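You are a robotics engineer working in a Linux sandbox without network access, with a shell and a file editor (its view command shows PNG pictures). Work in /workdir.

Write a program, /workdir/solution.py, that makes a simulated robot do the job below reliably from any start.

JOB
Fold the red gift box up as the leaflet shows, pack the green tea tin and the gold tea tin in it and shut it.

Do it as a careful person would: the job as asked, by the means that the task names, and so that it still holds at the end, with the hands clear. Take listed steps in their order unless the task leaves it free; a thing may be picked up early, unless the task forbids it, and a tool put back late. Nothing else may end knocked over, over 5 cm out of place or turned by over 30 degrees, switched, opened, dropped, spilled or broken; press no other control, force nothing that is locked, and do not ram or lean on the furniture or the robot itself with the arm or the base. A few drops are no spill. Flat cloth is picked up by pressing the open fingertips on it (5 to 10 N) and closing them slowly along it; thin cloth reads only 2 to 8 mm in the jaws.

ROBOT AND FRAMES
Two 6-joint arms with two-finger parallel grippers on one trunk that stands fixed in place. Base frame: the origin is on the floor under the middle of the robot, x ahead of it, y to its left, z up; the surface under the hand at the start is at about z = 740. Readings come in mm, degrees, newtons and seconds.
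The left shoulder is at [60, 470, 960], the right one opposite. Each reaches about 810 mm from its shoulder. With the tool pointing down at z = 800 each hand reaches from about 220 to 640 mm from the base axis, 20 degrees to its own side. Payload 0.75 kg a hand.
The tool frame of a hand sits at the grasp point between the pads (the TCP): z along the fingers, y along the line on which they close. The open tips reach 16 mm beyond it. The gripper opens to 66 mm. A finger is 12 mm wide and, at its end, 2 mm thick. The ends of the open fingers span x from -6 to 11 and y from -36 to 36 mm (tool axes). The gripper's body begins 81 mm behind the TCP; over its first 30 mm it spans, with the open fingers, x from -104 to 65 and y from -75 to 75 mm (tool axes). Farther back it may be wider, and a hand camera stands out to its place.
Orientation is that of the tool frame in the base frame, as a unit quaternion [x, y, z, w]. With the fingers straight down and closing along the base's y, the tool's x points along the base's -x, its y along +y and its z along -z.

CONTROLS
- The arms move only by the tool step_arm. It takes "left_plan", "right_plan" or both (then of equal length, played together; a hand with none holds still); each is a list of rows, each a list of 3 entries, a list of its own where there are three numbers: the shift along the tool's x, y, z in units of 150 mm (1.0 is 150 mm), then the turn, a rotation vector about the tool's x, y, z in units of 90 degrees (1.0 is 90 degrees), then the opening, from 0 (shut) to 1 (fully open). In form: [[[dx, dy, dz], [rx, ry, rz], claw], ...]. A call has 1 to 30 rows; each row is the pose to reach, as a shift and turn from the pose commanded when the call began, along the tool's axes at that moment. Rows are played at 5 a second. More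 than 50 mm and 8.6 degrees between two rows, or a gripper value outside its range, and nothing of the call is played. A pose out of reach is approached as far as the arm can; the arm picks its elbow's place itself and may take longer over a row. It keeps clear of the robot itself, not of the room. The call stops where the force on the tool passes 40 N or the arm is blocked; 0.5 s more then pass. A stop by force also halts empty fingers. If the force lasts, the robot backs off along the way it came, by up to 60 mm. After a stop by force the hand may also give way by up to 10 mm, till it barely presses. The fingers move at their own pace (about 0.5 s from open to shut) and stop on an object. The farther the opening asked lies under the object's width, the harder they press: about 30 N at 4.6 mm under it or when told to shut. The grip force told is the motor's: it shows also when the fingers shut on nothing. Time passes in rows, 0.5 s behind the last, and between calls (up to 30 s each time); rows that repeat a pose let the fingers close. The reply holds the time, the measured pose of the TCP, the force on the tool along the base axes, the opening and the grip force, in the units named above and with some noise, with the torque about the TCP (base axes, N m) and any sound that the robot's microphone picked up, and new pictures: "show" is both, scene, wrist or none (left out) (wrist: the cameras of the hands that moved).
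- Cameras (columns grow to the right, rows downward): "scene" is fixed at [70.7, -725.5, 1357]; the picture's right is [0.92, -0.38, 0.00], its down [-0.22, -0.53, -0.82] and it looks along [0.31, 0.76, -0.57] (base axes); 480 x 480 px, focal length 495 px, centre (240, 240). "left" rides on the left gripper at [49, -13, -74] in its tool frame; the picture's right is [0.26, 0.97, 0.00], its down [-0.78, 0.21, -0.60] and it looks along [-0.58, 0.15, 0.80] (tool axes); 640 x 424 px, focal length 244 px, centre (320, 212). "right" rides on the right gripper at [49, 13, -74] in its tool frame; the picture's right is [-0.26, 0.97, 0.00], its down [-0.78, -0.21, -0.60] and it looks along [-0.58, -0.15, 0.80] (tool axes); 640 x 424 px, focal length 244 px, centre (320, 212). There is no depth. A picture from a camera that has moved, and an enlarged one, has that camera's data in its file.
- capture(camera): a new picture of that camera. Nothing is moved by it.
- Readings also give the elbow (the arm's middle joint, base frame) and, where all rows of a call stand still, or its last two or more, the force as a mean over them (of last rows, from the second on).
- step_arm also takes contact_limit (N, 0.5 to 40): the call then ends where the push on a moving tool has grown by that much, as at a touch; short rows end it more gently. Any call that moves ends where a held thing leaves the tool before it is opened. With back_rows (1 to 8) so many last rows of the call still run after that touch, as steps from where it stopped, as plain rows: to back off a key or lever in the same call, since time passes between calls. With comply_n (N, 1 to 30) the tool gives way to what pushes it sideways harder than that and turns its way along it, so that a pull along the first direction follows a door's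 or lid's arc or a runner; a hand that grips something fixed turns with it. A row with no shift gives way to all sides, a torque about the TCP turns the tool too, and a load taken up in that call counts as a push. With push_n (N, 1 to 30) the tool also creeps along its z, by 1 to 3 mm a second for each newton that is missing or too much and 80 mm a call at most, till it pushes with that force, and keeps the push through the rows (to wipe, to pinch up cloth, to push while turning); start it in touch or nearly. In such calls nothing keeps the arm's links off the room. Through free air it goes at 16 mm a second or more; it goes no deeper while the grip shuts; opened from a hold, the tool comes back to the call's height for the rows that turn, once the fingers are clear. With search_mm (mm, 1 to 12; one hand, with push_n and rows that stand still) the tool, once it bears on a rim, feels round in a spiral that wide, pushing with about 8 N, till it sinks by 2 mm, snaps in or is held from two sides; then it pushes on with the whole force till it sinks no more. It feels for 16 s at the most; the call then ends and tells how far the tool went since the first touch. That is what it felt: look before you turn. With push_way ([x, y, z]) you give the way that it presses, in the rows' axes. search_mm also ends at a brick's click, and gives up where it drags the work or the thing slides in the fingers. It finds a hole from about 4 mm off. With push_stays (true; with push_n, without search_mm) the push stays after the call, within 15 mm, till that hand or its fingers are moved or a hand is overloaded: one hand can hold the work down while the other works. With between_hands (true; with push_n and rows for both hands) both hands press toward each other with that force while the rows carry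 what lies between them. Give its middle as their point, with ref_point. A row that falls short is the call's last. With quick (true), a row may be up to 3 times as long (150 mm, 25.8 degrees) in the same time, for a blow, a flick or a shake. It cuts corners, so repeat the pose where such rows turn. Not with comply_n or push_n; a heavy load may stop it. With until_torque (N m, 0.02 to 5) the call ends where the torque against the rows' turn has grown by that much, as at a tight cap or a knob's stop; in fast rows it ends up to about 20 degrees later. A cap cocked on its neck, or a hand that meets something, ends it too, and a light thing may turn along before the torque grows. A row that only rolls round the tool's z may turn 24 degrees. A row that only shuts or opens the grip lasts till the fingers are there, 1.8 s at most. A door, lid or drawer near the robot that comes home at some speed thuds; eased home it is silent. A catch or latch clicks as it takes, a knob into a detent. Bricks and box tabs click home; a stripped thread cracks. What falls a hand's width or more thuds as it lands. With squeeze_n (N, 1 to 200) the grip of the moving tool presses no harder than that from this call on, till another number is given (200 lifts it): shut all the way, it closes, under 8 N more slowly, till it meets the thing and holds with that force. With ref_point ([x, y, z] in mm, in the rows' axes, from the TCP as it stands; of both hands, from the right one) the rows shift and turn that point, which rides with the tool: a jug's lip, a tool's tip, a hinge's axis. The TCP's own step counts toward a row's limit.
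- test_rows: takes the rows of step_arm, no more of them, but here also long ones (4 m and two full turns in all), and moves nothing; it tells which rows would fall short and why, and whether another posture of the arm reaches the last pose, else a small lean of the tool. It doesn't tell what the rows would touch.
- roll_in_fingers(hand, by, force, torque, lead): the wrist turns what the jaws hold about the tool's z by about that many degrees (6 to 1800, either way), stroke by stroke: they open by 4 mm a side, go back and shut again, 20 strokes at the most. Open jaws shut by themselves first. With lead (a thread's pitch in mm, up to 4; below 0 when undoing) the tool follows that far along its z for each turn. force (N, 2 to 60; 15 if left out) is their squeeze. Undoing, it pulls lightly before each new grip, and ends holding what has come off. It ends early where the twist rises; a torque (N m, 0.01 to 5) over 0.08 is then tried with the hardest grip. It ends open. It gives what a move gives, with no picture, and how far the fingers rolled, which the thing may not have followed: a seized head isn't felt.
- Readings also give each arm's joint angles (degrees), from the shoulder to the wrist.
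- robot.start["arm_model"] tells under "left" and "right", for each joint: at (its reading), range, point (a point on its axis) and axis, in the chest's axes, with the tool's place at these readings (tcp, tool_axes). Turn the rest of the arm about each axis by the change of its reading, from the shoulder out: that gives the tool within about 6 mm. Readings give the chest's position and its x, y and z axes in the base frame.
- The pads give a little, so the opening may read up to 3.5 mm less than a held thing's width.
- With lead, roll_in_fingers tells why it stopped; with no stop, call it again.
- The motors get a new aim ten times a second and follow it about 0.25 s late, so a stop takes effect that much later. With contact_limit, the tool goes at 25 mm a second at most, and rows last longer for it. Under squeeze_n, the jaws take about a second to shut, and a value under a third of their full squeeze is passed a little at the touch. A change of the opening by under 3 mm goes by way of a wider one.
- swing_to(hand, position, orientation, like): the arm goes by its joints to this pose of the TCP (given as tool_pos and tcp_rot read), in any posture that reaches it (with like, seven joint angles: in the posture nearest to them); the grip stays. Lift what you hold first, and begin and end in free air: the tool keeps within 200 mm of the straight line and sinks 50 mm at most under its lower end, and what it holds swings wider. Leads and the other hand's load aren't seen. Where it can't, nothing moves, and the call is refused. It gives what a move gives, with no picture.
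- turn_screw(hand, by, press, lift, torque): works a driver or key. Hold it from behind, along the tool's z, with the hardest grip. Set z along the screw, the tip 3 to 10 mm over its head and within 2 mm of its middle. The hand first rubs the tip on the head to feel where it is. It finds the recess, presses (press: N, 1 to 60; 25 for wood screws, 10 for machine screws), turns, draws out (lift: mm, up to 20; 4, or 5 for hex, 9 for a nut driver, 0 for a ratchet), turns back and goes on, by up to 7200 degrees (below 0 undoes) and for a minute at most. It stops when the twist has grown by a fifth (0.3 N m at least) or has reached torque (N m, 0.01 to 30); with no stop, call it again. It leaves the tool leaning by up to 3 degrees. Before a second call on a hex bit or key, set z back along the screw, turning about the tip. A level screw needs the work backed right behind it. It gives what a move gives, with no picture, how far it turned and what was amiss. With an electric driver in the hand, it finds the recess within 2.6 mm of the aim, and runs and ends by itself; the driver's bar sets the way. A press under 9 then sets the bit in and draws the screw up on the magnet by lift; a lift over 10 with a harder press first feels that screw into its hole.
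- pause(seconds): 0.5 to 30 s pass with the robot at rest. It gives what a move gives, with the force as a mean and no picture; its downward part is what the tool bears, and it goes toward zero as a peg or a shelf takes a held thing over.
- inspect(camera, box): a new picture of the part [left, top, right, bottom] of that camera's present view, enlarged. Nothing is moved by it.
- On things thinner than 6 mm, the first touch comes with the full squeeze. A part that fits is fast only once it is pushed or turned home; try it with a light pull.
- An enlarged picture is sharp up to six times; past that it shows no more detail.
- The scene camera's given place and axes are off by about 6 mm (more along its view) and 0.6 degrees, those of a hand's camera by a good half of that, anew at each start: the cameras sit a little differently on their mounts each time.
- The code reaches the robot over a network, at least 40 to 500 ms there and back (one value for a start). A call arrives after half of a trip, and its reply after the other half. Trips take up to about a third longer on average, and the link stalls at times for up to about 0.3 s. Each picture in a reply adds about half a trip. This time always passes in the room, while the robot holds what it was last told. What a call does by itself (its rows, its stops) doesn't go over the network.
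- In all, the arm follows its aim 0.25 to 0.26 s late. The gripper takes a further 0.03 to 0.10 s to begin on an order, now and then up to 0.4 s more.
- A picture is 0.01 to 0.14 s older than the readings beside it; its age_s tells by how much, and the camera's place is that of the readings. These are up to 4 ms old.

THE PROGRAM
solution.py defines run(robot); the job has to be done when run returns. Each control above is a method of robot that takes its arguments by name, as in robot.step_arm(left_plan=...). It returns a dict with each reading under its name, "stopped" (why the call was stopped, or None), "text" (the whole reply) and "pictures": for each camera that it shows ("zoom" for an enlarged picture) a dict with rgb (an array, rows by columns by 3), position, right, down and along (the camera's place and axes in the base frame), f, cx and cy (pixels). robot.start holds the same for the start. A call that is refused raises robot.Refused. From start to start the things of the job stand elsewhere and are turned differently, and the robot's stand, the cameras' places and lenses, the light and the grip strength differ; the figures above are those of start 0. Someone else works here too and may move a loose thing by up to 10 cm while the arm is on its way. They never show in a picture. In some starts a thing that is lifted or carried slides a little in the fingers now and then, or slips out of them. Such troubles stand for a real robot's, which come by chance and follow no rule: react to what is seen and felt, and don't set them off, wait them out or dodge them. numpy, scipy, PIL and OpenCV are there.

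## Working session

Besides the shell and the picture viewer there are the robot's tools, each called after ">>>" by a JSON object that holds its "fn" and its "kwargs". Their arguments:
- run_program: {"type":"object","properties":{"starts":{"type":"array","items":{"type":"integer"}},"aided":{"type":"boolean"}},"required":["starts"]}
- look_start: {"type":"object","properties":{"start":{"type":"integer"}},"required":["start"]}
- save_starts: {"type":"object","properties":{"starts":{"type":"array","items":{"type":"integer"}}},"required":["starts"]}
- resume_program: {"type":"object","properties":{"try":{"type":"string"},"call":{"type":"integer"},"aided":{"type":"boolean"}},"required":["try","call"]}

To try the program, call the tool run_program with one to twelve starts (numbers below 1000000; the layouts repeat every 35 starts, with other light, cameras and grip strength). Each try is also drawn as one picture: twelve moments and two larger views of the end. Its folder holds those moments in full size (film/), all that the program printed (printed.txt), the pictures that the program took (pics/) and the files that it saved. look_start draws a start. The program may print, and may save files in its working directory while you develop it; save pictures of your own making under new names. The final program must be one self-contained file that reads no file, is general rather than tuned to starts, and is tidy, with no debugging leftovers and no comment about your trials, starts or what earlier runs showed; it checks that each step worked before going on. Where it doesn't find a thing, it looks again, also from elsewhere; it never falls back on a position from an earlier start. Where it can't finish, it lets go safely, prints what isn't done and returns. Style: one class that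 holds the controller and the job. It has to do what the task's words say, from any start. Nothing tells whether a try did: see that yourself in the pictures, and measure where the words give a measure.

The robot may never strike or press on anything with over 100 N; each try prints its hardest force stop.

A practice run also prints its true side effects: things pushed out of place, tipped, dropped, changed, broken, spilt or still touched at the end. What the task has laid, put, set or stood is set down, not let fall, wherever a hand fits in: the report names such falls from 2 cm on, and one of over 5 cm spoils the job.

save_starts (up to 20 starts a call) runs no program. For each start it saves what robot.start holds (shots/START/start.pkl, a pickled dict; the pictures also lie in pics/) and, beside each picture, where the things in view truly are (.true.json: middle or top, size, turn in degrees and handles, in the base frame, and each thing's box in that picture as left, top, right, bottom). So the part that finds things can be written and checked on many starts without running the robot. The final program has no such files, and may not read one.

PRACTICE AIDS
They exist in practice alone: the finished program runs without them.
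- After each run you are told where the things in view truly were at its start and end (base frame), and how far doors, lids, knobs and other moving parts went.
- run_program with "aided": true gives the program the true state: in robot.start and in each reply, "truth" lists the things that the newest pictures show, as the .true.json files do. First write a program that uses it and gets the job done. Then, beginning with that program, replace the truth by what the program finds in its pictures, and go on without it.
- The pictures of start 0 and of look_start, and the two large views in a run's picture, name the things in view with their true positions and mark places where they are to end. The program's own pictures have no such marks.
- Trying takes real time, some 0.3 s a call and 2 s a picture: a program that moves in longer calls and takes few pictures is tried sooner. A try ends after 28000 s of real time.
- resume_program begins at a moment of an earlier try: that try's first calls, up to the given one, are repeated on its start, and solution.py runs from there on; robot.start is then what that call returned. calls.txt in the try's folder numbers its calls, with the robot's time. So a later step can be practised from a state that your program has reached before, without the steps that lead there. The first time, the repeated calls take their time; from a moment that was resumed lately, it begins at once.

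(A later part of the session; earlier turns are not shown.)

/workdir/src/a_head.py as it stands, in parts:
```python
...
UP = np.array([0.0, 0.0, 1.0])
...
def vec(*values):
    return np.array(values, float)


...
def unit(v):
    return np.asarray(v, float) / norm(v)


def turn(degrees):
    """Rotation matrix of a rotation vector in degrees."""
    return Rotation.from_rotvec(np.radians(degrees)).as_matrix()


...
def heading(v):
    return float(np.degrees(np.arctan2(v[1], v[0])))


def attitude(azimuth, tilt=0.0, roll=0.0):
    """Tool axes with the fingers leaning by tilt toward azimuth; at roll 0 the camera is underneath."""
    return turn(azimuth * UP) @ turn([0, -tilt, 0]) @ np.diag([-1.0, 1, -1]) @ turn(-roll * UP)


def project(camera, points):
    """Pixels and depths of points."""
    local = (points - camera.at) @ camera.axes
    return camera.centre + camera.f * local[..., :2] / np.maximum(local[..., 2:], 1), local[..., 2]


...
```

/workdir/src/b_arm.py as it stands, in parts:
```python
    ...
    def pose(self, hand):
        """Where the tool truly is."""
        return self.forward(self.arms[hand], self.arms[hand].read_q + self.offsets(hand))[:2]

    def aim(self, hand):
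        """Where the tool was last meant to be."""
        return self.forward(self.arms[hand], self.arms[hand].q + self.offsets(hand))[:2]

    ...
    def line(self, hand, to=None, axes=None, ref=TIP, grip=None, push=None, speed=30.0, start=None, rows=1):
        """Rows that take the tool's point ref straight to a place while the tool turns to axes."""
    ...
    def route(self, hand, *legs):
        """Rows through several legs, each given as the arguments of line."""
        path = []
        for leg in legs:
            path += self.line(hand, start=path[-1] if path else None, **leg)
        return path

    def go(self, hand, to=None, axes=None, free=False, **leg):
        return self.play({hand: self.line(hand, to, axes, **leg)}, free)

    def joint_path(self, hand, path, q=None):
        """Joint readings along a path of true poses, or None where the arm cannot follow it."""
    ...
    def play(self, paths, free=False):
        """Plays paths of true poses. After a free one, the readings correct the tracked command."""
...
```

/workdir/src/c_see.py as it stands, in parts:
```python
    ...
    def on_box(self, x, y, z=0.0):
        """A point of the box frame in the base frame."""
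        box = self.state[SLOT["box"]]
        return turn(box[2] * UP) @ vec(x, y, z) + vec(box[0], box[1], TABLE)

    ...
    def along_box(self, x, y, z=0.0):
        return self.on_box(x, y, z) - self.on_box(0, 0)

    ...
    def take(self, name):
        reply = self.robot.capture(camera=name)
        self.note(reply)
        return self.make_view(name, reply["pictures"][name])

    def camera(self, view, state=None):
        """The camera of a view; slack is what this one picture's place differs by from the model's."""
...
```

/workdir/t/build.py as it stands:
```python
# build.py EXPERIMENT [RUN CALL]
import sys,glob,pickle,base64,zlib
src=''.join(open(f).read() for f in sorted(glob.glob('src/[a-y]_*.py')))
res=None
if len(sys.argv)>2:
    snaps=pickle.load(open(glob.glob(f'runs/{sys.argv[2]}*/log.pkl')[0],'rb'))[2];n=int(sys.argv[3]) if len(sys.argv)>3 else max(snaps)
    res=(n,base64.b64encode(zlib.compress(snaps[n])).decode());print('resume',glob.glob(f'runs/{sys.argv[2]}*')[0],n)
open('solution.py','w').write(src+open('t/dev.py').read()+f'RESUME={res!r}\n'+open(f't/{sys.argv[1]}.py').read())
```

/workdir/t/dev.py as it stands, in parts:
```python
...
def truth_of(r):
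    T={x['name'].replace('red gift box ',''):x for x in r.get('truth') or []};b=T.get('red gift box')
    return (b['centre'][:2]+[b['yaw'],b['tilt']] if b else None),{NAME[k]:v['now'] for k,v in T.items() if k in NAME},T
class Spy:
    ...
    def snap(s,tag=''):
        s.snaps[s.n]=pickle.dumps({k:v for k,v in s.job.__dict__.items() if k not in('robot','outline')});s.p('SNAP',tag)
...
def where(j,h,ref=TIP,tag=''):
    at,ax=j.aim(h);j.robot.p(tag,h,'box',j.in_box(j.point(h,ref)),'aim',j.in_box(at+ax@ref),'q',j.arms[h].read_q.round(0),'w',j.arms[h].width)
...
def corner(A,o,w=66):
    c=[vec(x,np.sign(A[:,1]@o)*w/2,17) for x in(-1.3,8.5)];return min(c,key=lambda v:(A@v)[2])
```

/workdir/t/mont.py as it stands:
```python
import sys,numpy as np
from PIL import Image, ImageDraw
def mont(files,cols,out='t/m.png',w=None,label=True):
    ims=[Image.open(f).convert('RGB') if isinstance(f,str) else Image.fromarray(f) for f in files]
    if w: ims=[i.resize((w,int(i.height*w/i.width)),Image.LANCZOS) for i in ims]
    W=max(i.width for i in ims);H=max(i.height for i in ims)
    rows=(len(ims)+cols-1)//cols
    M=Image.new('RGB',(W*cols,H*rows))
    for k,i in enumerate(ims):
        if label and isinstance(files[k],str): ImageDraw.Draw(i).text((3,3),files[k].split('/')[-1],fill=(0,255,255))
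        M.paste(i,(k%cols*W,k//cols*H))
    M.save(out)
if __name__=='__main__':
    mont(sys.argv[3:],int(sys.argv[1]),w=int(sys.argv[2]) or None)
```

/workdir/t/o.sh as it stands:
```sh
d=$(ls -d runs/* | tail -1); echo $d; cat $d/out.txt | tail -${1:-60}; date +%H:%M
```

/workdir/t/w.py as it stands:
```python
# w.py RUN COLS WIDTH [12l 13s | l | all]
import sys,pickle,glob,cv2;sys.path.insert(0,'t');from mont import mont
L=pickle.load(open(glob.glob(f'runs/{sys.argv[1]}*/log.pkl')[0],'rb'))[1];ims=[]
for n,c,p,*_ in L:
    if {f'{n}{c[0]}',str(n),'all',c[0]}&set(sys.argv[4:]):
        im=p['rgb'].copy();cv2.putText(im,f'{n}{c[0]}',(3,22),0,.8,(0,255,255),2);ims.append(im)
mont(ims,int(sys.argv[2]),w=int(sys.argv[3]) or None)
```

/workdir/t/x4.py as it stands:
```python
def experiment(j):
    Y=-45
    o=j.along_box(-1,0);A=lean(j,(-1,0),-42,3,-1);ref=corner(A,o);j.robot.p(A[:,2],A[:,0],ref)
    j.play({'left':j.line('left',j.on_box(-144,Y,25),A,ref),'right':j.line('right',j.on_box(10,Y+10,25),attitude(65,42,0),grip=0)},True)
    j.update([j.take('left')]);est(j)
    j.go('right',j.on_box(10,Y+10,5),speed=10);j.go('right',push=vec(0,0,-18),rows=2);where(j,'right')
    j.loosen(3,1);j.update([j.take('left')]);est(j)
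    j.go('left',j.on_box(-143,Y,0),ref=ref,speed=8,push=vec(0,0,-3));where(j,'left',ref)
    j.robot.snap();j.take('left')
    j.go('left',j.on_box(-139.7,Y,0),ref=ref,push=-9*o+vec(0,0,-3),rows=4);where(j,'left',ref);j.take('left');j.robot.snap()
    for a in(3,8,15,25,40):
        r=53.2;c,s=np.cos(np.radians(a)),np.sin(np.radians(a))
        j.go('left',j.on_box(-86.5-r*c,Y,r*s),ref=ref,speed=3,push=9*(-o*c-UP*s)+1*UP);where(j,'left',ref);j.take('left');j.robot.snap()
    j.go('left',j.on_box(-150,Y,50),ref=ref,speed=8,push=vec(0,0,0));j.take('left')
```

>>> {"fn": "resume_program", "kwargs": {"try": "runs/008_start4", "call": 9, "aided": true}}

```text
start 4: the program ran to its end; ended at 34 s after 21 calls; force stops 0; side effects: gift box is still touched; picture: runs/012_start4/film.png
truly, at the start (base frame, mm): red gift box middle [423.0, 35.0, 741.0], turned 180.0 degrees; green tea tin middle [471.0, 379.0, 750.0], turned 92.0 degrees; red gift box inside top [423.0, 33.0, 743.0], turned 180.0 degrees; gold tea tin middle [509.0, -359.0, 750.0], turned -59.0 degrees; red gift box right back ear middle [310.0, -73.0, 741.0], turned to 0.0 degrees (shut 90.0, open 0.0); red gift box wall top middle [423.0, 173.0, 741.0], turned to -0.0 degrees (shut 90.0, open 0.0); red gift box inner wall middle [424.0, 202.0, 741.0], turned to -0.0 degrees (shut 90.0, open 0.0); red gift box right lid wing middle [320.0, -180.0, 741.0], turned to 0.0 degrees (shut 90.0, open 0.0); red gift box front wall middle [423.0, 143.0, 741.0], turned to -0.0 degrees (shut 90.0, open 0.0); red gift box right front ear middle [310.0, 142.0, 741.0], turned to -0.0 degrees (shut 90.0, open 0.0); red gift box back wall middle [423.0, -74.0, 741.0], turned to -0.0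 degrees (shut 90.0, open 0.0); red gift box lid middle [423.0, -177.0, 741.0], turned to 0.0 degrees (shut 90.0, open 0.0); red gift box right side middle [310.0, 35.0, 741.0], turned to -0.0 degrees (shut 90.0, open 0.0); red gift box left front ear middle [536.0, 142.0, 741.0], turned to -0.0 degrees (shut 90.0, open 0.0); red gift box lid flap middle [422.0, -275.0, 741.0], turned to 0.0 degrees (shut 90.0, open 0.0); red gift box left lid wing middle [525.0, -180.0, 741.0], turned to 0.0 degrees (shut 90.0, open 0.0)
truly, at the end (base frame, mm): red gift box middle [421.0, 38.0, 741.0], turned -180.0 degrees; green tea tin middle [471.0, 379.0, 750.0], turned 92.0 degrees; red gift box inside top [421.0, 36.0, 743.0], turned -180.0 degrees; gold tea tin middle [509.0, -359.0, 750.0], turned -59.0 degrees; red gift box left side middle [534.0, 39.0, 747.0], turned to 11.6 degrees (shut 90.0, open 0.0); red gift box left front ear middle [532.0, 146.0, 747.0], turned to 0.0 degrees (shut 90.0, open 0.0); red gift box front wall middle [420.0, 146.0, 741.0], turned to 0.0 degrees (shut 90.0, open 0.0); red gift box right side middle [308.0, 37.0, 742.0], turned to 0.0 degrees (shut 90.0, open 0.0); red gift box wall top middle [420.0, 176.0, 742.0], turned to -0.0 degrees (shut 90.0, open 0.0); red gift box right front ear middle [307.0, 145.0, 742.0], turned to 0.0 degrees (shut 90.0, open 0.0); red gift box inner wall middle [420.0, 206.0, 742.0], turned to -0.0 degrees (shut 90.0, open 0.0); red gift box back wall middle [422.0, -70.0, 741.0], turned to 0.0 degrees (shut 90.0, open 0.0); red gift box left back ear middle [534.0, -69.0, 747.0], turned to 0.0 degrees (shut 90.0, open 0.0); red gift box right back ear middle [309.0, -70.0, 742.0], turned to 0.0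 degrees (shut 90.0, open 0.0); gift box leaflet middle [779.0, 54.0, 873.0], turned -86.0 degrees; red gift box lid middle [423.0, -173.0, 742.0], turned to -0.0 degrees (shut 90.0, open 0.0)
truly, parts that move: red gift box right back ear turns from 90 (shut) to 0 (open) degrees: 0 at the start, 0 to 0 on the way, 0 at the end; red gift box wall top turns from 90 (shut) to 0 (open) degrees: -0 at the start, -0 to -0 on the way, -0 at the end; red gift box inner wall turns from 90 (shut) to 0 (open) degrees: -0 at the start, -0 to -0 on the way, -0 at the end; red gift box right lid wing turns from 90 (shut) to 0 (open) degrees: 0 at the start, 0 to 0 on the way, 0 at the end; red gift box front wall turns from 90 (shut) to 0 (open) degrees: -0 at the start, -0 to -0 on the way, 0 at the end; red gift box right front ear turns from 90 (shut) to 0 (open) degrees: -0 at the start, -0 to -0 on the way, 0 at the end; red gift box back wall turns from 90 (shut) to 0 (open) degrees: -0 at the start, -0 to -0 on the way, 0 at the end; red gift box lid turns from 90 (shut) to 0 (open) degrees: 0 at the start, 0 to 0 on the way, -0 at the end
```

```bash
cd /workdir && sh t/o.sh 60 | grep -v SNAP
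```

```text
runs/012_start4
[9] [-0.  -0.7 -0.7] [ 0.  -0.7  0.7] [ -1.3 -33.   17. ]
[11]    T [423.0, 35.0, 180.0, 0] 
[11]    E [423.9  34.3 179.5] 
[13]  right box [  9.4 -37.5   6.5] aim [ 10. -35.   5.] q [ 55.  52.  77.  36.  11. -40.] w 0.0
[14]    T [424.0, 36.0, 180.0, 0] 
[14]    E [425.2  35.7 179.5] 
[15]  left box [-141.6  -43.4    1.1] aim [-143.  -45.    0.] q [28. 60. 61. 49. 54. 87.] w 65.5
[16]    T [424.0, 36.0, 180.0, 0] 
[17]  left box [-138.4  -44.2    1. ] aim [-139.7  -45.    -0. ] q [28. 59. 63. 49. 53. 86.] w 65.8
[18]    T [423.0, 37.0, 180.0, 0] 
[19]  left box [-138.2  -44.2    4.9] aim [-139.6  -45.     2.8] q [28. 59. 63. 49. 53. 86.] w 65.8
[20]    T [423.0, 37.0, 180.0, 0] s-=4
[21]  left box [-137.8  -44.4    6.7] aim [-139.2  -45.     7.4] q [28. 58. 63. 49. 53. 86.] w 65.8
[22]    T [423.0, 37.0, 180.0, 0] s-=6
[23]  left box [-136.1  -45.1   11.5] aim [-137.9  -45.    13.8] q [28. 58. 64. 49. 54. 87.] w 65.8
[24]    T [422.0, 37.0, -180.0, 0] s-=11
[25]  left box [-133.   -46.6   17.5] aim [-134.7  -45.    22.5] q [28. 56. 65. 49. 54. 87.] w 65.8
[26]    T [421.0, 38.0, -180.0, 0] s-=19
[27]  left box [-126.7  -47.2   30.9] aim [-127.2  -45.    34.2] q [28. 53. 68. 49. 53. 87.] w 65.8
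[28]    T [421.0, 38.0, -180.0, 0] s-=35
[30]    T [421.0, 38.0, -180.0, 0] s-=12
17:03
```

```bash
cd /workdir && cat > t/x5.py <<'E'
def experiment(j):
    Y=-45
    o=j.along_box(-1,0);A=j.aim('left')[1];ref=corner(A,o)
    def P(a,r,off=1.4):
        c,s=np.cos(np.radians(a)),np.sin(np.radians(a));return j.on_box(-86.5-r*c-off*s,Y,1.4+r*s-off*c)
    def arc(L,**k): j.play({'left':j.route('left',*[dict(to=P(*l),ref=ref,speed=7,**k) for l in L])})
    arc([(50,53.2),(60,52)],push=4*(-o*.5-UP*.8));j.take('left')
    arc([(50,62),(30,62)],push=vec(0,0,0));j.take('left')
    arc([(15,50),(40,48),(60,46),(75,44),(90,44)]);j.take('left');where(j,'left',ref)
    arc([(70,46),(45,50)]);j.take('left')
    for a in(105,120,135,150,165):
        arc([(b,44) for b in range(60,a+1,15)]);j.take('left');where(j,'left',ref)
        arc([(b,46) for b in range(a-15,a-75,-15)]);j.take('left')
    j.robot.pause(seconds=15);j.take('left')
E
python3 t/build.py x5 012 28
```

```text
resume runs/012_start4 28
```

>>> {"fn": "resume_program", "kwargs": {"try": "runs/012_start4", "call": 28, "aided": true}}

```text
start 4: the program ran to its end; ended at 85 s after 30 calls; force stops 0; side effects: gift box is still touched; picture: runs/013_start4/film.png
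truly, at the start (base frame, mm): red gift box middle [423.0, 35.0, 741.0], turned 180.0 degrees; green tea tin middle [471.0, 379.0, 750.0], turned 92.0 degrees; red gift box inside top [423.0, 33.0, 743.0], turned 180.0 degrees; gold tea tin middle [509.0, -359.0, 750.0], turned -59.0 degrees; red gift box right back ear middle [310.0, -73.0, 741.0], turned to 0.0 degrees (shut 90.0, open 0.0); red gift box wall top middle [423.0, 173.0, 741.0], turned to -0.0 degrees (shut 90.0, open 0.0); red gift box inner wall middle [424.0, 202.0, 741.0], turned to -0.0 degrees (shut 90.0, open 0.0); red gift box right lid wing middle [320.0, -180.0, 741.0], turned to 0.0 degrees (shut 90.0, open 0.0); red gift box front wall middle [423.0, 143.0, 741.0], turned to -0.0 degrees (shut 90.0, open 0.0); red gift box right front ear middle [310.0, 142.0, 741.0], turned to -0.0 degrees (shut 90.0, open 0.0); red gift box back wall middle [423.0, -74.0, 741.0], turned to -0.0 degrees (shut 90.0, open 0.0); red gift box lid middle [423.0, -177.0, 741.0], turned to 0.0 degrees (shut 90.0, open 0.0); red gift box right side middle [310.0, 35.0, 741.0], turned to -0.0 degrees (shut 90.0, open 0.0); red gift box left front ear middle [536.0, 142.0, 741.0], turned to -0.0 degrees (shut 90.0, open 0.0); red gift box lid flap middle [422.0, -275.0, 741.0], turned to 0.0 degrees (shut 90.0, open 0.0); red gift box left lid wing middle [525.0, -180.0, 741.0], turned to 0.0 degrees (shut 90.0, open 0.0)
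truly, at the end (base frame, mm): red gift box middle [421.0, 37.0, 741.0], turned -180.0 degrees; green tea tin middle [471.0, 379.0, 750.0], turned 92.0 degrees; red gift box inside top [421.0, 36.0, 743.0], turned -180.0 degrees; gold tea tin middle [509.0, -359.0, 750.0], turned -59.0 degrees; red gift box front wall middle [421.0, 146.0, 741.0], turned to 0.0 degrees (shut 90.0, open 0.0); red gift box left side middle [534.0, 38.0, 747.0], turned to 12.4 degrees (shut 90.0, open 0.0); red gift box left front ear middle [533.0, 146.0, 747.0], turned to -0.0 degrees (shut 90.0, open 0.0); red gift box right side middle [308.0, 37.0, 742.0], turned to 0.0 degrees (shut 90.0, open 0.0); red gift box wall top middle [420.0, 176.0, 742.0], turned to -0.0 degrees (shut 90.0, open 0.0); red gift box right front ear middle [308.0, 144.0, 742.0], turned to 0.0 degrees (shut 90.0, open 0.0); red gift box inner wall middle [420.0, 205.0, 742.0], turned to -0.0 degrees (shut 90.0, open 0.0); red gift box back wall middle [422.0, -71.0, 741.0], turned to 0.0 degrees (shut 90.0, open 0.0); red gift box left back ear middle [534.0, -69.0, 747.0], turned to 0.0 degrees (shut 90.0, open 0.0); red gift box lid middle [423.0, -174.0, 742.0], turned to -0.0 degrees (shut 90.0, open 0.0); red gift box left lid wing middle [525.0, -176.0, 742.0], turned to -0.0 degrees (shut 90.0, open 0.0); gift box leaflet middle [779.0, 54.0, 873.0], turned -86.0 degrees
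truly, parts that move: red gift box right back ear turns from 90 (shut) to 0 (open) degrees: 0 at the start, 0 to 0 on the way, 0 at the end; red gift box wall top turns from 90 (shut) to 0 (open) degrees: -0 at the start, -0 to -0 on the way, -0 at the end; red gift box inner wall turns from 90 (shut) to 0 (open) degrees: -0 at the start, -0 to -0 on the way, -0 at the end; red gift box right lid wing turns from 90 (shut) to 0 (open) degrees: 0 at the start, 0 to 0 on the way, 0 at the end; red gift box front wall turns from 90 (shut) to 0 (open) degrees: -0 at the start, -0 to -0 on the way, 0 at the end; red gift box right front ear turns from 90 (shut) to 0 (open) degrees: -0 at the start, -0 to -0 on the way, 0 at the end; red gift box back wall turns from 90 (shut) to 0 (open) degrees: -0 at the start, -0 to -0 on the way, 0 at the end; red gift box lid turns from 90 (shut) to 0 (open) degrees: 0 at the start, 0 to 0 on the way, -0 at the end
```

```bash
cd /workdir && sh t/o.sh 60 | grep -v SNAP
```

```text
runs/013_start4
[30]    T [421.0, 38.0, -180.0, 0] s-=12
[32]    T [421.0, 38.0, -180.0, 0] s-=12
[34]    T [421.0, 38.0, -180.0, 0] s-=12
[34]  left box [-88.3 -44.2  45.8] aim [-87.9 -45.   45.4] q [30. 46. 80. 52. 49. 84.] w 66.1
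[36]    T [421.0, 38.0, -180.0, 0] s-=12
[38]    T [421.0, 38.0, -180.0, 0] s-=12
[38]  left box [-76.5 -44.2  45. ] aim [-76.5 -45.   44.3] q [31. 44. 83. 54. 47. 82.] w 66.1
[40]    T [421.0, 38.0, -180.0, 0] s-=12
[42]    T [421.0, 38.0, -180.0, 0] s-=12
[42]  left box [-65.6 -45.2  40.9] aim [-65.7 -45.   40.2] q [32. 43. 87. 56. 45. 79.] w 66.1
[44]    T [421.0, 38.0, -180.0, 0] s-=12
[46]    T [421.0, 38.0, -180.0, 0] s-=12
[46]  left box [-56.3 -44.9  35.2] aim [-56.4 -45.   33.5] q [32. 43. 89. 58. 44. 78.] w 66.1
[48]    T [421.0, 38.0, -180.0, 0] s-=12
[50]    T [421.0, 38.0, -180.0, 0] s-=12
[50]  left box [-50.1 -45.7  24.4] aim [-49.1 -45.   24.6] q [33. 44. 91. 60. 43. 74.] w 66.1
[52]    T [421.0, 38.0, -180.0, 0] s-=12
[54]    T [421.0, 37.0, -180.0, 0] s-=12
[54]  left box [-46.8 -44.2  18.7] aim [-44.4 -45.   14.1] q [33. 44. 91. 61. 42. 73.] w 66.1
[56]    T [421.0, 37.0, -180.0, 0] s-=12
[58]    T [421.0, 37.0, -180.0, 0] s-=12
17:06
```

```bash
cd /workdir && cat > t/x5.py <<'E'
def experiment(j):
    Y=-45
    o=j.along_box(-1,0);A=j.aim('left')[1];ref=corner(A,o)
    def P(a,r,off=1.4):
        c,s=np.cos(np.radians(a)),np.sin(np.radians(a));return j.on_box(-86.5-r*c-off*s,Y,1.4+r*s-off*c)
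    def arc(L,**k): j.play({'left':j.route('left',*[dict(to=P(*l),ref=ref,speed=7,**k) for l in L])})
    j.go('left',j.on_box(-146,Y,2),ref=ref,speed=10)
    j.play({'left':j.route('left',*[dict(to=P(a,53.2)-9*UP,ref=ref,speed=5,rows=2,push=6*(-o*np.cos(np.radians(a))-UP*np.sin(np.radians(a)))) for a in(12,24,36,48,60)])});j.take('left')
    arc([(50,62),(25,62)],push=vec(0,0,0));j.take('left')
    arc([(15,54),(40,48),(60,46),(75,44),(90,44)]);j.take('left');where(j,'left',ref)
    arc([(70,46),(45,50)]);j.take('left')
    for a in(105,120,135,150,165):
        arc([(b,44) for b in range(60,a+1,15)]);j.take('left');where(j,'left',ref)
        arc([(b,46) for b in range(a-15,a-75,-15)]);j.take('left');j.robot.snap()
    j.robot.pause(seconds=15);j.take('left')
E
python3 t/build.py x5 012 30
```

```text
resume runs/012_start4 30
```

>>> {"fn": "resume_program", "kwargs": {"try": "runs/012_start4", "call": 30, "aided": true}}

```text
start 4: the program ran to its end; ended at 91 s after 31 calls; force stops 0; side effects: gift box is still touched; picture: runs/014_start4/film.png
truly, at the start (base frame, mm): red gift box middle [423.0, 35.0, 741.0], turned 180.0 degrees; green tea tin middle [471.0, 379.0, 750.0], turned 92.0 degrees; red gift box inside top [423.0, 33.0, 743.0], turned 180.0 degrees; gold tea tin middle [509.0, -359.0, 750.0], turned -59.0 degrees; red gift box right back ear middle [310.0, -73.0, 741.0], turned to 0.0 degrees (shut 90.0, open 0.0); red gift box wall top middle [423.0, 173.0, 741.0], turned to -0.0 degrees (shut 90.0, open 0.0); red gift box inner wall middle [424.0, 202.0, 741.0], turned to -0.0 degrees (shut 90.0, open 0.0); red gift box right lid wing middle [320.0, -180.0, 741.0], turned to 0.0 degrees (shut 90.0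, open 0.0); red gift box front wall middle [423.0, 143.0, 741.0], turned to -0.0 degrees (shut 90.0, open 0.0); red gift box right front ear middle [310.0, 142.0, 741.0], turned to -0.0 degrees (shut 90.0, open 0.0); red gift box back wall middle [423.0, -74.0, 741.0], turned to -0.0 degrees (shut 90.0, open 0.0); red gift box lid middle [423.0, -177.0, 741.0], turned to 0.0 degrees (shut 90.0, open 0.0); red gift box right side middle [310.0, 35.0, 741.0], turned to -0.0 degrees (shut 90.0, open 0.0); red gift box left front ear middle [536.0, 142.0, 741.0], turned to -0.0 degrees (shut 90.0, open 0.0); red gift box lid flap middle [422.0, -275.0, 741.0], turned to 0.0 degrees (shut 90.0, open 0.0); red gift box left lid wing middle [525.0, -180.0, 741.0], turned to 0.0 degrees (shut 90.0, open 0.0)
truly, at the end (base frame, mm): red gift box middle [421.0, 38.0, 741.0], turned -179.0 degrees; green tea tin middle [471.0, 379.0, 750.0], turned 92.0 degrees; red gift box inside top [421.0, 36.0, 743.0], turned -179.0 degrees; gold tea tin middle [509.0, -359.0, 750.0], turned -59.0 degrees; red gift box front wall middle [420.0, 146.0, 741.0], turned to 0.0 degrees (shut 90.0, open 0.0); red gift box left side middle [529.0, 39.0, 756.0], turned to 34.2 degrees (shut 90.0, open 0.0); red gift box left front ear middle [528.0, 146.0, 756.0], turned to -0.0 degrees (shut 90.0, open 0.0); red gift box right side middle [308.0, 37.0, 742.0], turned to 0.0 degrees (shut 90.0, open 0.0); red gift box wall top middle [419.0, 176.0, 742.0], turned to -0.0 degrees (shut 90.0, open 0.0); red gift box right front ear middle [307.0, 144.0, 742.0], turned to 0.0 degrees (shut 90.0, open 0.0); red gift box inner wall middle [419.0, 205.0, 742.0], turned to -0.0 degrees (shut 90.0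, open 0.0); red gift box back wall middle [422.0, -71.0, 741.0], turned to 0.0 degrees (shut 90.0, open 0.0); red gift box left back ear middle [531.0, -69.0, 756.0], turned to 0.0 degrees (shut 90.0, open 0.0); red gift box lid middle [423.0, -174.0, 742.0], turned to -0.0 degrees (shut 90.0, open 0.0); red gift box left lid wing middle [526.0, -176.0, 742.0], turned to -0.0 degrees (shut 90.0, open 0.0); gift box leaflet middle [779.0, 54.0, 873.0], turned -86.0 degrees
truly, parts that move: red gift box right back ear turns from 90 (shut) to 0 (open) degrees: 0 at the start, 0 to 0 on the way, 0 at the end; red gift box wall top turns from 90 (shut) to 0 (open) degrees: -0 at the start, -0 to -0 on the way, -0 at the end; red gift box inner wall turns from 90 (shut) to 0 (open) degrees: -0 at the start, -0 to -0 on the way, -0 at the end; red gift box right lid wing turns from 90 (shut) to 0 (open) degrees: 0 at the start, 0 to 0 on the way, 0 at the end; red gift box front wall turns from 90 (shut) to 0 (open) degrees: -0 at the start, -0 to -0 on the way, 0 at the end; red gift box right front ear turns from 90 (shut) to 0 (open) degrees: -0 at the start, -0 to -0 on the way, 0 at the end; red gift box back wall turns from 90 (shut) to 0 (open) degrees: -0 at the start, -0 to -0 on the way, 0 at the end; red gift box lid turns from 90 (shut) to 0 (open) degrees: 0 at the start, 0 to 0 on the way, -0 at the end
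```

```bash
cd /workdir && sh t/o.sh 60 | grep -v SNAP
```

```text
runs/014_start4
[33]    T [421.0, 38.0, -179.0, 0] s-=56
[35]    T [421.0, 38.0, -179.0, 0] s-=25
[37]    T [421.0, 38.0, -179.0, 0] s-=78
[37]  left box [-94.7 -47.1  52.4] aim [-87.9 -45.   45.4] q [30. 45. 81. 53. 48. 83.] w 66.2
[39]    T [421.0, 38.0, -179.0, 0] s-=36
[41]    T [421.0, 38.0, -179.0, 0] s-=34
[41]  left box [-76.3 -45.7  43.8] aim [-76.5 -45.   44.3] q [31. 44. 84. 54. 47. 81.] w 66.2
[43]    T [421.0, 38.0, -179.0, 0] s-=34
[45]    T [421.0, 38.0, -179.0, 0] s-=34
[45]  left box [-65.4 -44.5  41. ] aim [-65.7 -45.   40.2] q [32. 43. 87. 56. 46. 80.] w 66.2
[47]    T [421.0, 38.0, -179.0, 0] s-=34
[49]    T [421.0, 38.0, -179.0, 0] s-=34
[49]  left box [-56.4 -44.5  34.5] aim [-56.4 -45.   33.5] q [32. 43. 89. 58. 44. 78.] w 66.2
[51]    T [421.0, 38.0, -179.0, 0] s-=34
[53]    T [421.0, 38.0, -179.0, 0] s-=34
[53]  left box [-49.7 -44.7  24.9] aim [-49.1 -45.   24.6] q [33. 44. 91. 60. 43. 75.] w 66.2
[55]    T [421.0, 38.0, -179.0, 0] s-=34
[57]    T [421.0, 38.0, -179.0, 0] s-=34
[57]  left box [-45.5 -44.9  18.4] aim [-44.4 -45.   14.1] q [33. 44. 92. 62. 42. 73.] w 66.2
[59]    T [421.0, 38.0, -179.0, 0] s-=34
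[61]    T [421.0, 38.0, -179.0, 0] s-=34
17:09
```

```bash
cd /workdir && cat > t/x5.py <<'E'
def experiment(j):
    Y=-45
    o=j.along_box(-1,0);A=j.aim('left')[1];ref=corner(A,o)
    def P(a,r,off=1.4):
        c,s=np.cos(np.radians(a)),np.sin(np.radians(a));return j.on_box(-86.5-r*c-off*s,Y,1.4+r*s-off*c)
    def tip(a): return P(a,53.2)-10*UP if a<90 else P(a,43.2)
    def now(): j.take('left');return truth_of(j.robot.last)[1]['side-']
    def arc(L,**k): j.play({'left':j.route('left',*[dict(to=l,ref=ref,speed=7,**k) for l in L])})
    a0=34
    j.go('left',j.on_box(-146,Y,60),ref=ref,speed=10)
    j.go('left',tip(a0)+6*o,ref=ref,speed=10)
    for a in(90,120,150,175,175):
        arc([tip(b) for b in np.linspace(a0,a,9)]);now();where(j,'left',ref)
        if a==175 and a0>80: j.robot.pause(seconds=10)
        back=a*.5-10
        arc([tip(b) for b in np.linspace(a,back,9)]);a0=now();j.robot.snap()
    for k in range(3):
        j.robot.pause(seconds=15);j.take('left')
E
python3 t/build.py x5 014 61
```

```text
resume runs/014_start4 61
```

>>> {"fn": "resume_program", "kwargs": {"try": "runs/014_start4", "call": 61, "aided": true}}

```text
start 4: the program ran to its end; ended at 190 s after 29 calls; force stops 0; side effects: gift box is still touched; picture: runs/015_start4/film.png
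truly, at the start (base frame, mm): red gift box middle [423.0, 35.0, 741.0], turned 180.0 degrees; green tea tin middle [471.0, 379.0, 750.0], turned 92.0 degrees; red gift box inside top [423.0, 33.0, 743.0], turned 180.0 degrees; gold tea tin middle [509.0, -359.0, 750.0], turned -59.0 degrees; red gift box right back ear middle [310.0, -73.0, 741.0], turned to 0.0 degrees (shut 90.0, open 0.0); red gift box wall top middle [423.0, 173.0, 741.0], turned to -0.0 degrees (shut 90.0, open 0.0); red gift box inner wall middle [424.0, 202.0, 741.0], turned to -0.0 degrees (shut 90.0, open 0.0); red gift box right lid wing middle [320.0, -180.0, 741.0], turned to 0.0 degrees (shut 90.0, open 0.0); red gift box front wall middle [423.0, 143.0, 741.0], turned to -0.0 degrees (shut 90.0, open 0.0); red gift box right front ear middle [310.0, 142.0, 741.0], turned to -0.0 degrees (shut 90.0, open 0.0); red gift box back wall middle [423.0, -74.0, 741.0], turned to -0.0 degrees (shut 90.0, open 0.0); red gift box lid middle [423.0, -177.0, 741.0], turned to 0.0 degrees (shut 90.0, open 0.0); red gift box right side middle [310.0, 35.0, 741.0], turned to -0.0 degrees (shut 90.0, open 0.0); red gift box left front ear middle [536.0, 142.0, 741.0], turned to -0.0 degrees (shut 90.0, open 0.0); red gift box lid flap middle [422.0, -275.0, 741.0], turned to 0.0 degrees (shut 90.0, open 0.0); red gift box left lid wing middle [525.0, -180.0, 741.0], turned to 0.0 degrees (shut 90.0, open 0.0)
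truly, at the end (base frame, mm): red gift box middle [421.0, 38.0, 741.0], turned -179.0 degrees; green tea tin middle [471.0, 379.0, 750.0], turned 92.0 degrees; red gift box inside top [421.0, 36.0, 743.0], turned -179.0 degrees; gold tea tin middle [509.0, -359.0, 750.0], turned -59.0 degrees; red gift box left side middle [509.0, 39.0, 768.0], turned to 86.0 degrees (shut 90.0, open 0.0); red gift box left front ear middle [513.0, 146.0, 768.0], turned to -9.9 degrees (shut 90.0, open 0.0); red gift box front wall middle [420.0, 146.0, 742.0], turned to 0.0 degrees (shut 90.0, open 0.0); red gift box right side middle [308.0, 36.0, 742.0], turned to 0.1 degrees (shut 90.0, open 0.0); red gift box wall top middle [419.0, 176.0, 742.0], turned to -0.0 degrees (shut 90.0, open 0.0); red gift box right front ear middle [307.0, 144.0, 742.0], turned to 0.0 degrees (shut 90.0, open 0.0); red gift box inner wall middle [419.0, 205.0, 742.0], turned to -0.0 degrees (shut 90.0, open 0.0); red gift box back wall middle [422.0, -71.0, 741.0], turned to 0.0 degrees (shut 90.0, open 0.0); red gift box left back ear middle [515.0, -68.0, 768.0], turned to -9.9 degrees (shut 90.0, open 0.0); red gift box right back ear middle [309.0, -71.0, 742.0], turned to 0.0 degrees (shut 90.0, open 0.0); red gift box lid middle [423.0, -174.0, 742.0], turned to -0.0 degrees (shut 90.0, open 0.0); red gift box left lid wing middle [526.0, -176.0, 742.0], turned to 0.0 degrees (shut 90.0, open 0.0)
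truly, parts that move: red gift box right back ear turns from 90 (shut) to 0 (open) degrees: 0 at the start, 0 to 0 on the way, 0 at the end; red gift box wall top turns from 90 (shut) to 0 (open) degrees: -0 at the start, -0 to -0 on the way, -0 at the end; red gift box inner wall turns from 90 (shut) to 0 (open) degrees: -0 at the start, -0 to -0 on the way, -0 at the end; red gift box right lid wing turns from 90 (shut) to 0 (open) degrees: 0 at the start, 0 to 0 on the way, 0 at the end; red gift box front wall turns from 90 (shut) to 0 (open) degrees: -0 at the start, -0 to -0 on the way, 0 at the end; red gift box right front ear turns from 90 (shut) to 0 (open) degrees: -0 at the start, -0 to -0 on the way, 0 at the end; red gift box back wall turns from 90 (shut) to 0 (open) degrees: -0 at the start, -0 to -0 on the way, 0 at the end; red gift box lid turns from 90 (shut) to 0 (open) degrees: 0 at the start, 0 to 0 on the way, -0 at the end
```

```bash
cd /workdir && sh t/o.sh 60 | grep -v SNAP
```

```text
runs/015_start4
[65]    T [421.0, 38.0, -179.0, 0] s-=84 fe-=-1 be-=-1
[65]  left box [-88.7 -44.8  44.7] aim [-87.9 -45.   44.6] q [30. 46. 80. 53. 49. 83.] w 66.1
[67]    T [421.0, 38.0, -179.0, 0] s-=75 fe-=-1 be-=-1
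[69]    T [421.0, 38.0, -179.0, 0] s-=110 fe-=-1 be-=-1
[69]  left box [-68.8 -44.7  42.9] aim [-66.1 -45.   39.5] q [32. 43. 86. 56. 45. 80.] w 66.1
[71]    T [421.0, 38.0, -179.0, 0] s-=75 fe-=-1 be-=-1
[73]    T [421.0, 38.0, -179.0, 0] s-=135 fe-=-2 be-=-2
[73]  left box [-55.3 -44.   31.1] aim [-49.8 -45.   24.2] q [32. 43. 90. 60. 43. 75.] w 66.1
[75]    T [421.0, 38.0, -179.0, 0] s-=76 fe-=-1 be-=-1
[77]    T [421.0, 38.0, -179.0, 0] s-=140 fe-=-10 be-=-10
[77]  left box [-56.2 -43.3  25.9] aim [-43.6 -45.    6.6] q [33. 44. 91. 64. 41. 71.] w 66.1
[79]    T [421.0, 38.0, -179.0, 0] s-=80 fe-=-1 be-=-1
[81]    T [421.0, 38.0, -179.0, 0] s-=140 fe-=-10 be-=-10
[81]  left box [-57.1 -43.4  25.3] aim [-43.6 -45.    6.6] q [33. 44. 91. 64. 41. 71.] w 66.1
[84]    T [421.0, 38.0, -179.0, 0] s-=86 fe-=-10 be-=-10
[86]    T [421.0, 38.0, -179.0, 0] s-=86 fe-=-10 be-=-10
[88]    T [421.0, 38.0, -179.0, 0] s-=86 fe-=-10 be-=-10
[90]    T [421.0, 38.0, -179.0, 0] s-=86 fe-=-10 be-=-10
17:15
```

```bash
cd /workdir && python3 t/w.py 015 3 450 65l 67l 69l 73l 77l 84l; python3 - <<'E'
import pickle,glob
for r in('014','015'):
  L=pickle.load(open(glob.glob(f'runs/{r}*/log.pkl')[0],'rb'))[1]
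  for n,c,p,T,_ in L:
    print(r,n,[(t['name'][13:],t['now'],t['centre']) for t in T if 'left' in t['name'] and 'wing' not in t['name']])
E
tail -30 runs/015_start4/calls.txt | cut -c1-150
```

```text
014 33 [('left side', 56.5, [522.0, 39.0, 764.0]), ('left front ear', 0.0, [521.0, 146.0, 764.0]), ('left back ear', 0.0, [523.0, -69.0, 764.0])]
014 35 [('left side', 25.3, [532.0, 39.0, 753.0]), ('left front ear', 0.0, [530.0, 147.0, 753.0]), ('left back ear', 0.0, [533.0, -68.0, 753.0])]
014 37 [('left front ear', 0.0, [512.0, 146.0, 767.0]), ('left side', 78.2, [513.0, 39.0, 768.0]), ('left back ear', 0.0, [514.0, -69.0, 767.0])]
014 39 [('left side', 36.4, [529.0, 39.0, 757.0]), ('left front ear', 0.0, [528.0, 147.0, 757.0]), ('left back ear', 0.0, [530.0, -69.0, 757.0])]
014 41 [('left front ear', 0.0, [528.0, 147.0, 756.0]), ('left side', 34.2, [529.0, 39.0, 756.0]), ('left back ear', 0.0, [530.0, -69.0, 756.0])]
014 43 [('left side', 34.2, [529.0, 39.0, 756.0]), ('left front ear', 0.0, [528.0, 147.0, 756.0]), ('left back ear', 0.0, [530.0, -69.0, 756.0])]
014 45 [('left side', 34.2, [529.0, 39.0, 756.0]), ('left front ear', 0.0, [528.0, 147.0, 756.0]), ('left back ear', 0.0, [530.0, -69.0, 756.0])]
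014 47 [('left side', 34.2, [529.0, 39.0, 756.0]), ('left front ear', 0.0, [528.0, 147.0, 756.0]), ('left back ear', 0.0, [530.0, -69.0, 756.0])]
014 49 [('left side', 34.2, [529.0, 39.0, 756.0]), ('left front ear', 0.0, [528.0, 147.0, 756.0]), ('left back ear', 0.0, [530.0, -69.0, 756.0])]
014 51 [('left side', 34.2, [529.0, 39.0, 756.0]), ('left front ear', 0.0, [528.0, 147.0, 756.0]), ('left back ear', 0.0, [530.0, -69.0, 756.0])]
014 53 [('left front ear', 0.0, [528.0, 147.0, 756.0]), ('left side', 34.2, [529.0, 39.0, 756.0]), ('left back ear', 0.0, [530.0, -69.0, 756.0])]
014 55 [('left side', 34.2, [529.0, 39.0, 756.0]), ('left front ear', 0.0, [528.0, 146.0, 756.0]), ('left back ear', 0.0, [530.0, -69.0, 756.0])]
014 57 [('left front ear', -0.0, [528.0, 146.0, 756.0]), ('left side', 34.2, [529.0, 39.0, 756.0]), ('left back ear', 0.0, [530.0, -69.0, 756.0])]
014 59 [('left side', 34.2, [529.0, 39.0, 756.0]), ('left front ear', -0.0, [528.0, 146.0, 756.0]), ('left back ear', 0.0, [530.0, -69.0, 756.0])]
014 61 [('left side', 34.2, [529.0, 39.0, 756.0]), ('left front ear', -0.0, [528.0, 146.0, 756.0]), ('left back ear', 0.0, [531.0, -69.0, 756.0])]
015 65 [('left side', 84.3, [510.0, 39.0, 768.0]), ('left front ear', -1.1, [509.0, 146.0, 768.0]), ('left back ear', -1.1, [512.0, -69.0, 768.0])]
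015 67 [('left side', 75.0, [514.0, 39.0, 767.0]), ('left front ear', -1.1, [514.0, 146.0, 767.0]), ('left back ear', -1.1, [516.0, -69.0, 767.0])]
015 69 [('left side', 110.3, [498.0, 39.0, 767.0]), ('left front ear', -1.1, [497.0, 146.0, 767.0]), ('left back ear', -1.1, [500.0, -69.0, 767.0])]
015 71 [('left side', 75.0, [514.0, 39.0, 767.0]), ('left front ear', -1.1, [514.0, 146.0, 767.0]), ('left back ear', -1.1, [516.0, -69.0, 767.0])]
015 73 [('left side', 135.2, [488.0, 39.0, 760.0]), ('left front ear', -1.5, [488.0, 146.0, 761.0]), ('left back ear', -1.5, [490.0, -69.0, 761.0])]
015 75 [('left side', 76.5, [514.0, 39.0, 767.0]), ('left front ear', -1.3, [513.0, 146.0, 767.0]), ('left back ear', -1.3, [515.0, -69.0, 767.0])]
015 77 [('left side', 140.1, [487.0, 38.0, 759.0]), ('left front ear', -10.2, [489.0, 146.0, 762.0]), ('left back ear', -10.1, [491.0, -69.0, 762.0])]
015 79 [('left side', 80.1, [512.0, 39.0, 768.0]), ('left front ear', -1.2, [511.0, 146.0, 768.0]), ('left back ear', -1.2, [514.0, -69.0, 767.0])]
015 81 [('left side', 140.0, [487.0, 38.0, 759.0]), ('left front ear', -9.8, [489.0, 146.0, 762.0]), ('left back ear', -9.8, [491.0, -69.0, 762.0])]
015 84 [('left side', 86.0, [509.0, 39.0, 768.0]), ('left front ear', -10.0, [513.0, 146.0, 768.0]), ('left back ear', -9.9, [515.0, -68.0, 768.0])]
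015 86 [('left side', 86.0, [509.0, 39.0, 768.0]), ('left front ear', -9.9, [513.0, 146.0, 768.0]), ('left back ear', -9.9, [515.0, -68.0, 768.0])]
015 88 [('left side', 86.0, [509.0, 39.0, 768.0]), ('left front ear', -9.9, [513.0, 146.0, 768.0]), ('left back ear', -9.9, [515.0, -68.0, 768.0])]
015 90 [('left side', 86.0, [509.0, 39.0, 768.0]), ('left front ear', -9.9, [513.0, 146.0, 768.0]), ('left back ear', -9.9, [515.0, -68.0, 768.0])]
61 90.4 s capture
62 92.7 s step_arm
63 94.3 s step_arm
64 96.7 s step_arm
65 96.8 s capture
66 99.3 s step_arm
67 99.3 s capture
68 102.8 s step_arm
69 102.9 s capture
70 106.4 s step_arm
71 106.5 s capture
72 111.3 s step_arm
73 111.4 s capture
74 115.5 s step_arm
75 115.6 s capture
76 119.9 s step_arm
77 120.0 s capture
78 124.1 s step_arm
79 124.2 s capture
80 128.3 s step_arm
81 128.4 s capture
82 139.1 s pause
83 143.1 s step_arm
84 143.2 s capture
85 158.8 s pause
86 158.9 s capture
87 174.6 s pause
88 174.7 s capture
89 190.3 s pause
90 190.4 s capture
```

View /workdir/t/m.png

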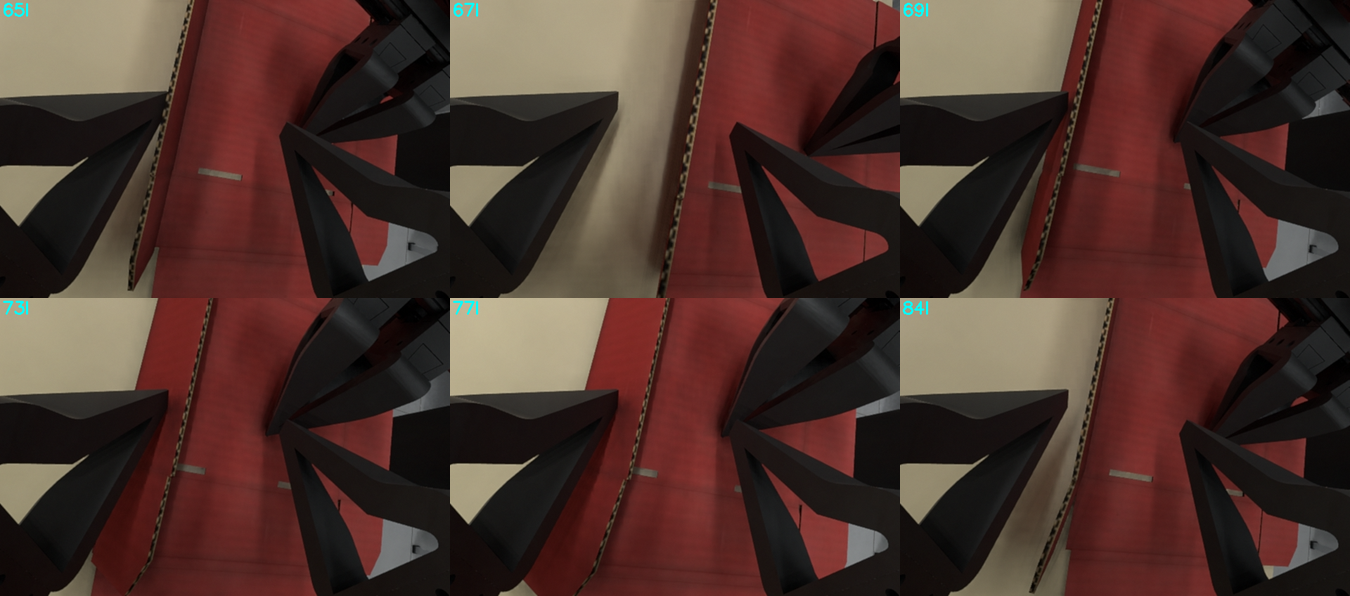

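```bash
cd /workdir
ls runs/015_start4/film; python3 t/mont.py 2 640 runs/015_start4/film/00* runs/015_start4/film/05* ; python3 -c "import mujoco" 
```

```text
00_32s.png
01_44s.png
02_51s.png
03_62s.png
04_75s.png
05_90s.png
06_103s.png
07_111s.png
08_128s.png
09_159s.png
10_175s.png
11_190s.png
```

View /workdir/runs/015_start4/film.png

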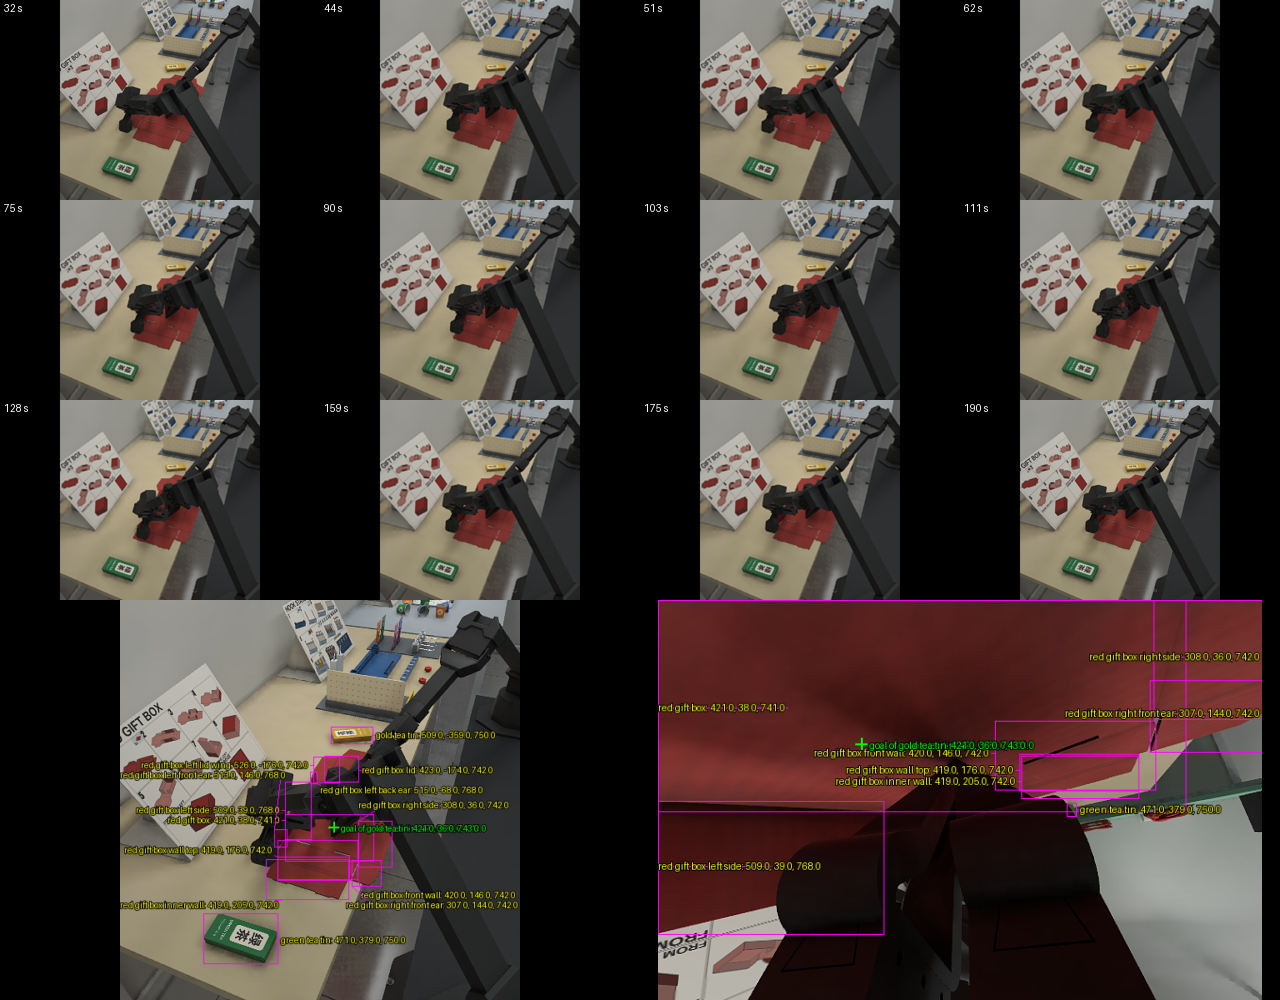

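```bash
cd /workdir && cat > t/x6.py <<'E'
def experiment(j):
    j.go('right',vec(380,-300,950),attitude(0,0,0),free=True)
    v=j.take('scene');cam=j.camera(v);P=vec(480,170,860);d=unit(P+60*UP-cam.at);j.robot.p(cam.at,d)
    for k,(roll,g) in enumerate([(0,1),(90,1),(90,0),(180,1),(-90,1)]):
        A=attitude(heading(d),np.degrees(np.arcsin(d[2]))*-1*0,roll)
        h=np.cross(UP,d);A=turn(unit(h)*np.degrees(np.arcsin(-d[2]))*1.0)@A
        path=j.line('left',P,A,grip=g,rows=5)
        if j.joint_path('left',path) is None: j.robot.p('no',roll);continue
        j.play({'left':path},True);at,ax=j.pose('left');u=project(cam,at-80*ax[:,2])[0]
        j.robot.inspect(camera='scene',box=[int(max(u[0]-110,0)),int(max(u[1]-110,0)),int(min(u[0]+110,480)),int(min(u[1]+110,480))]);j.robot.snap();j.robot.p(roll,ax.T@d)
E
python3 t/build.py x6 008 9
```

```text
resume runs/008_start4 9
```

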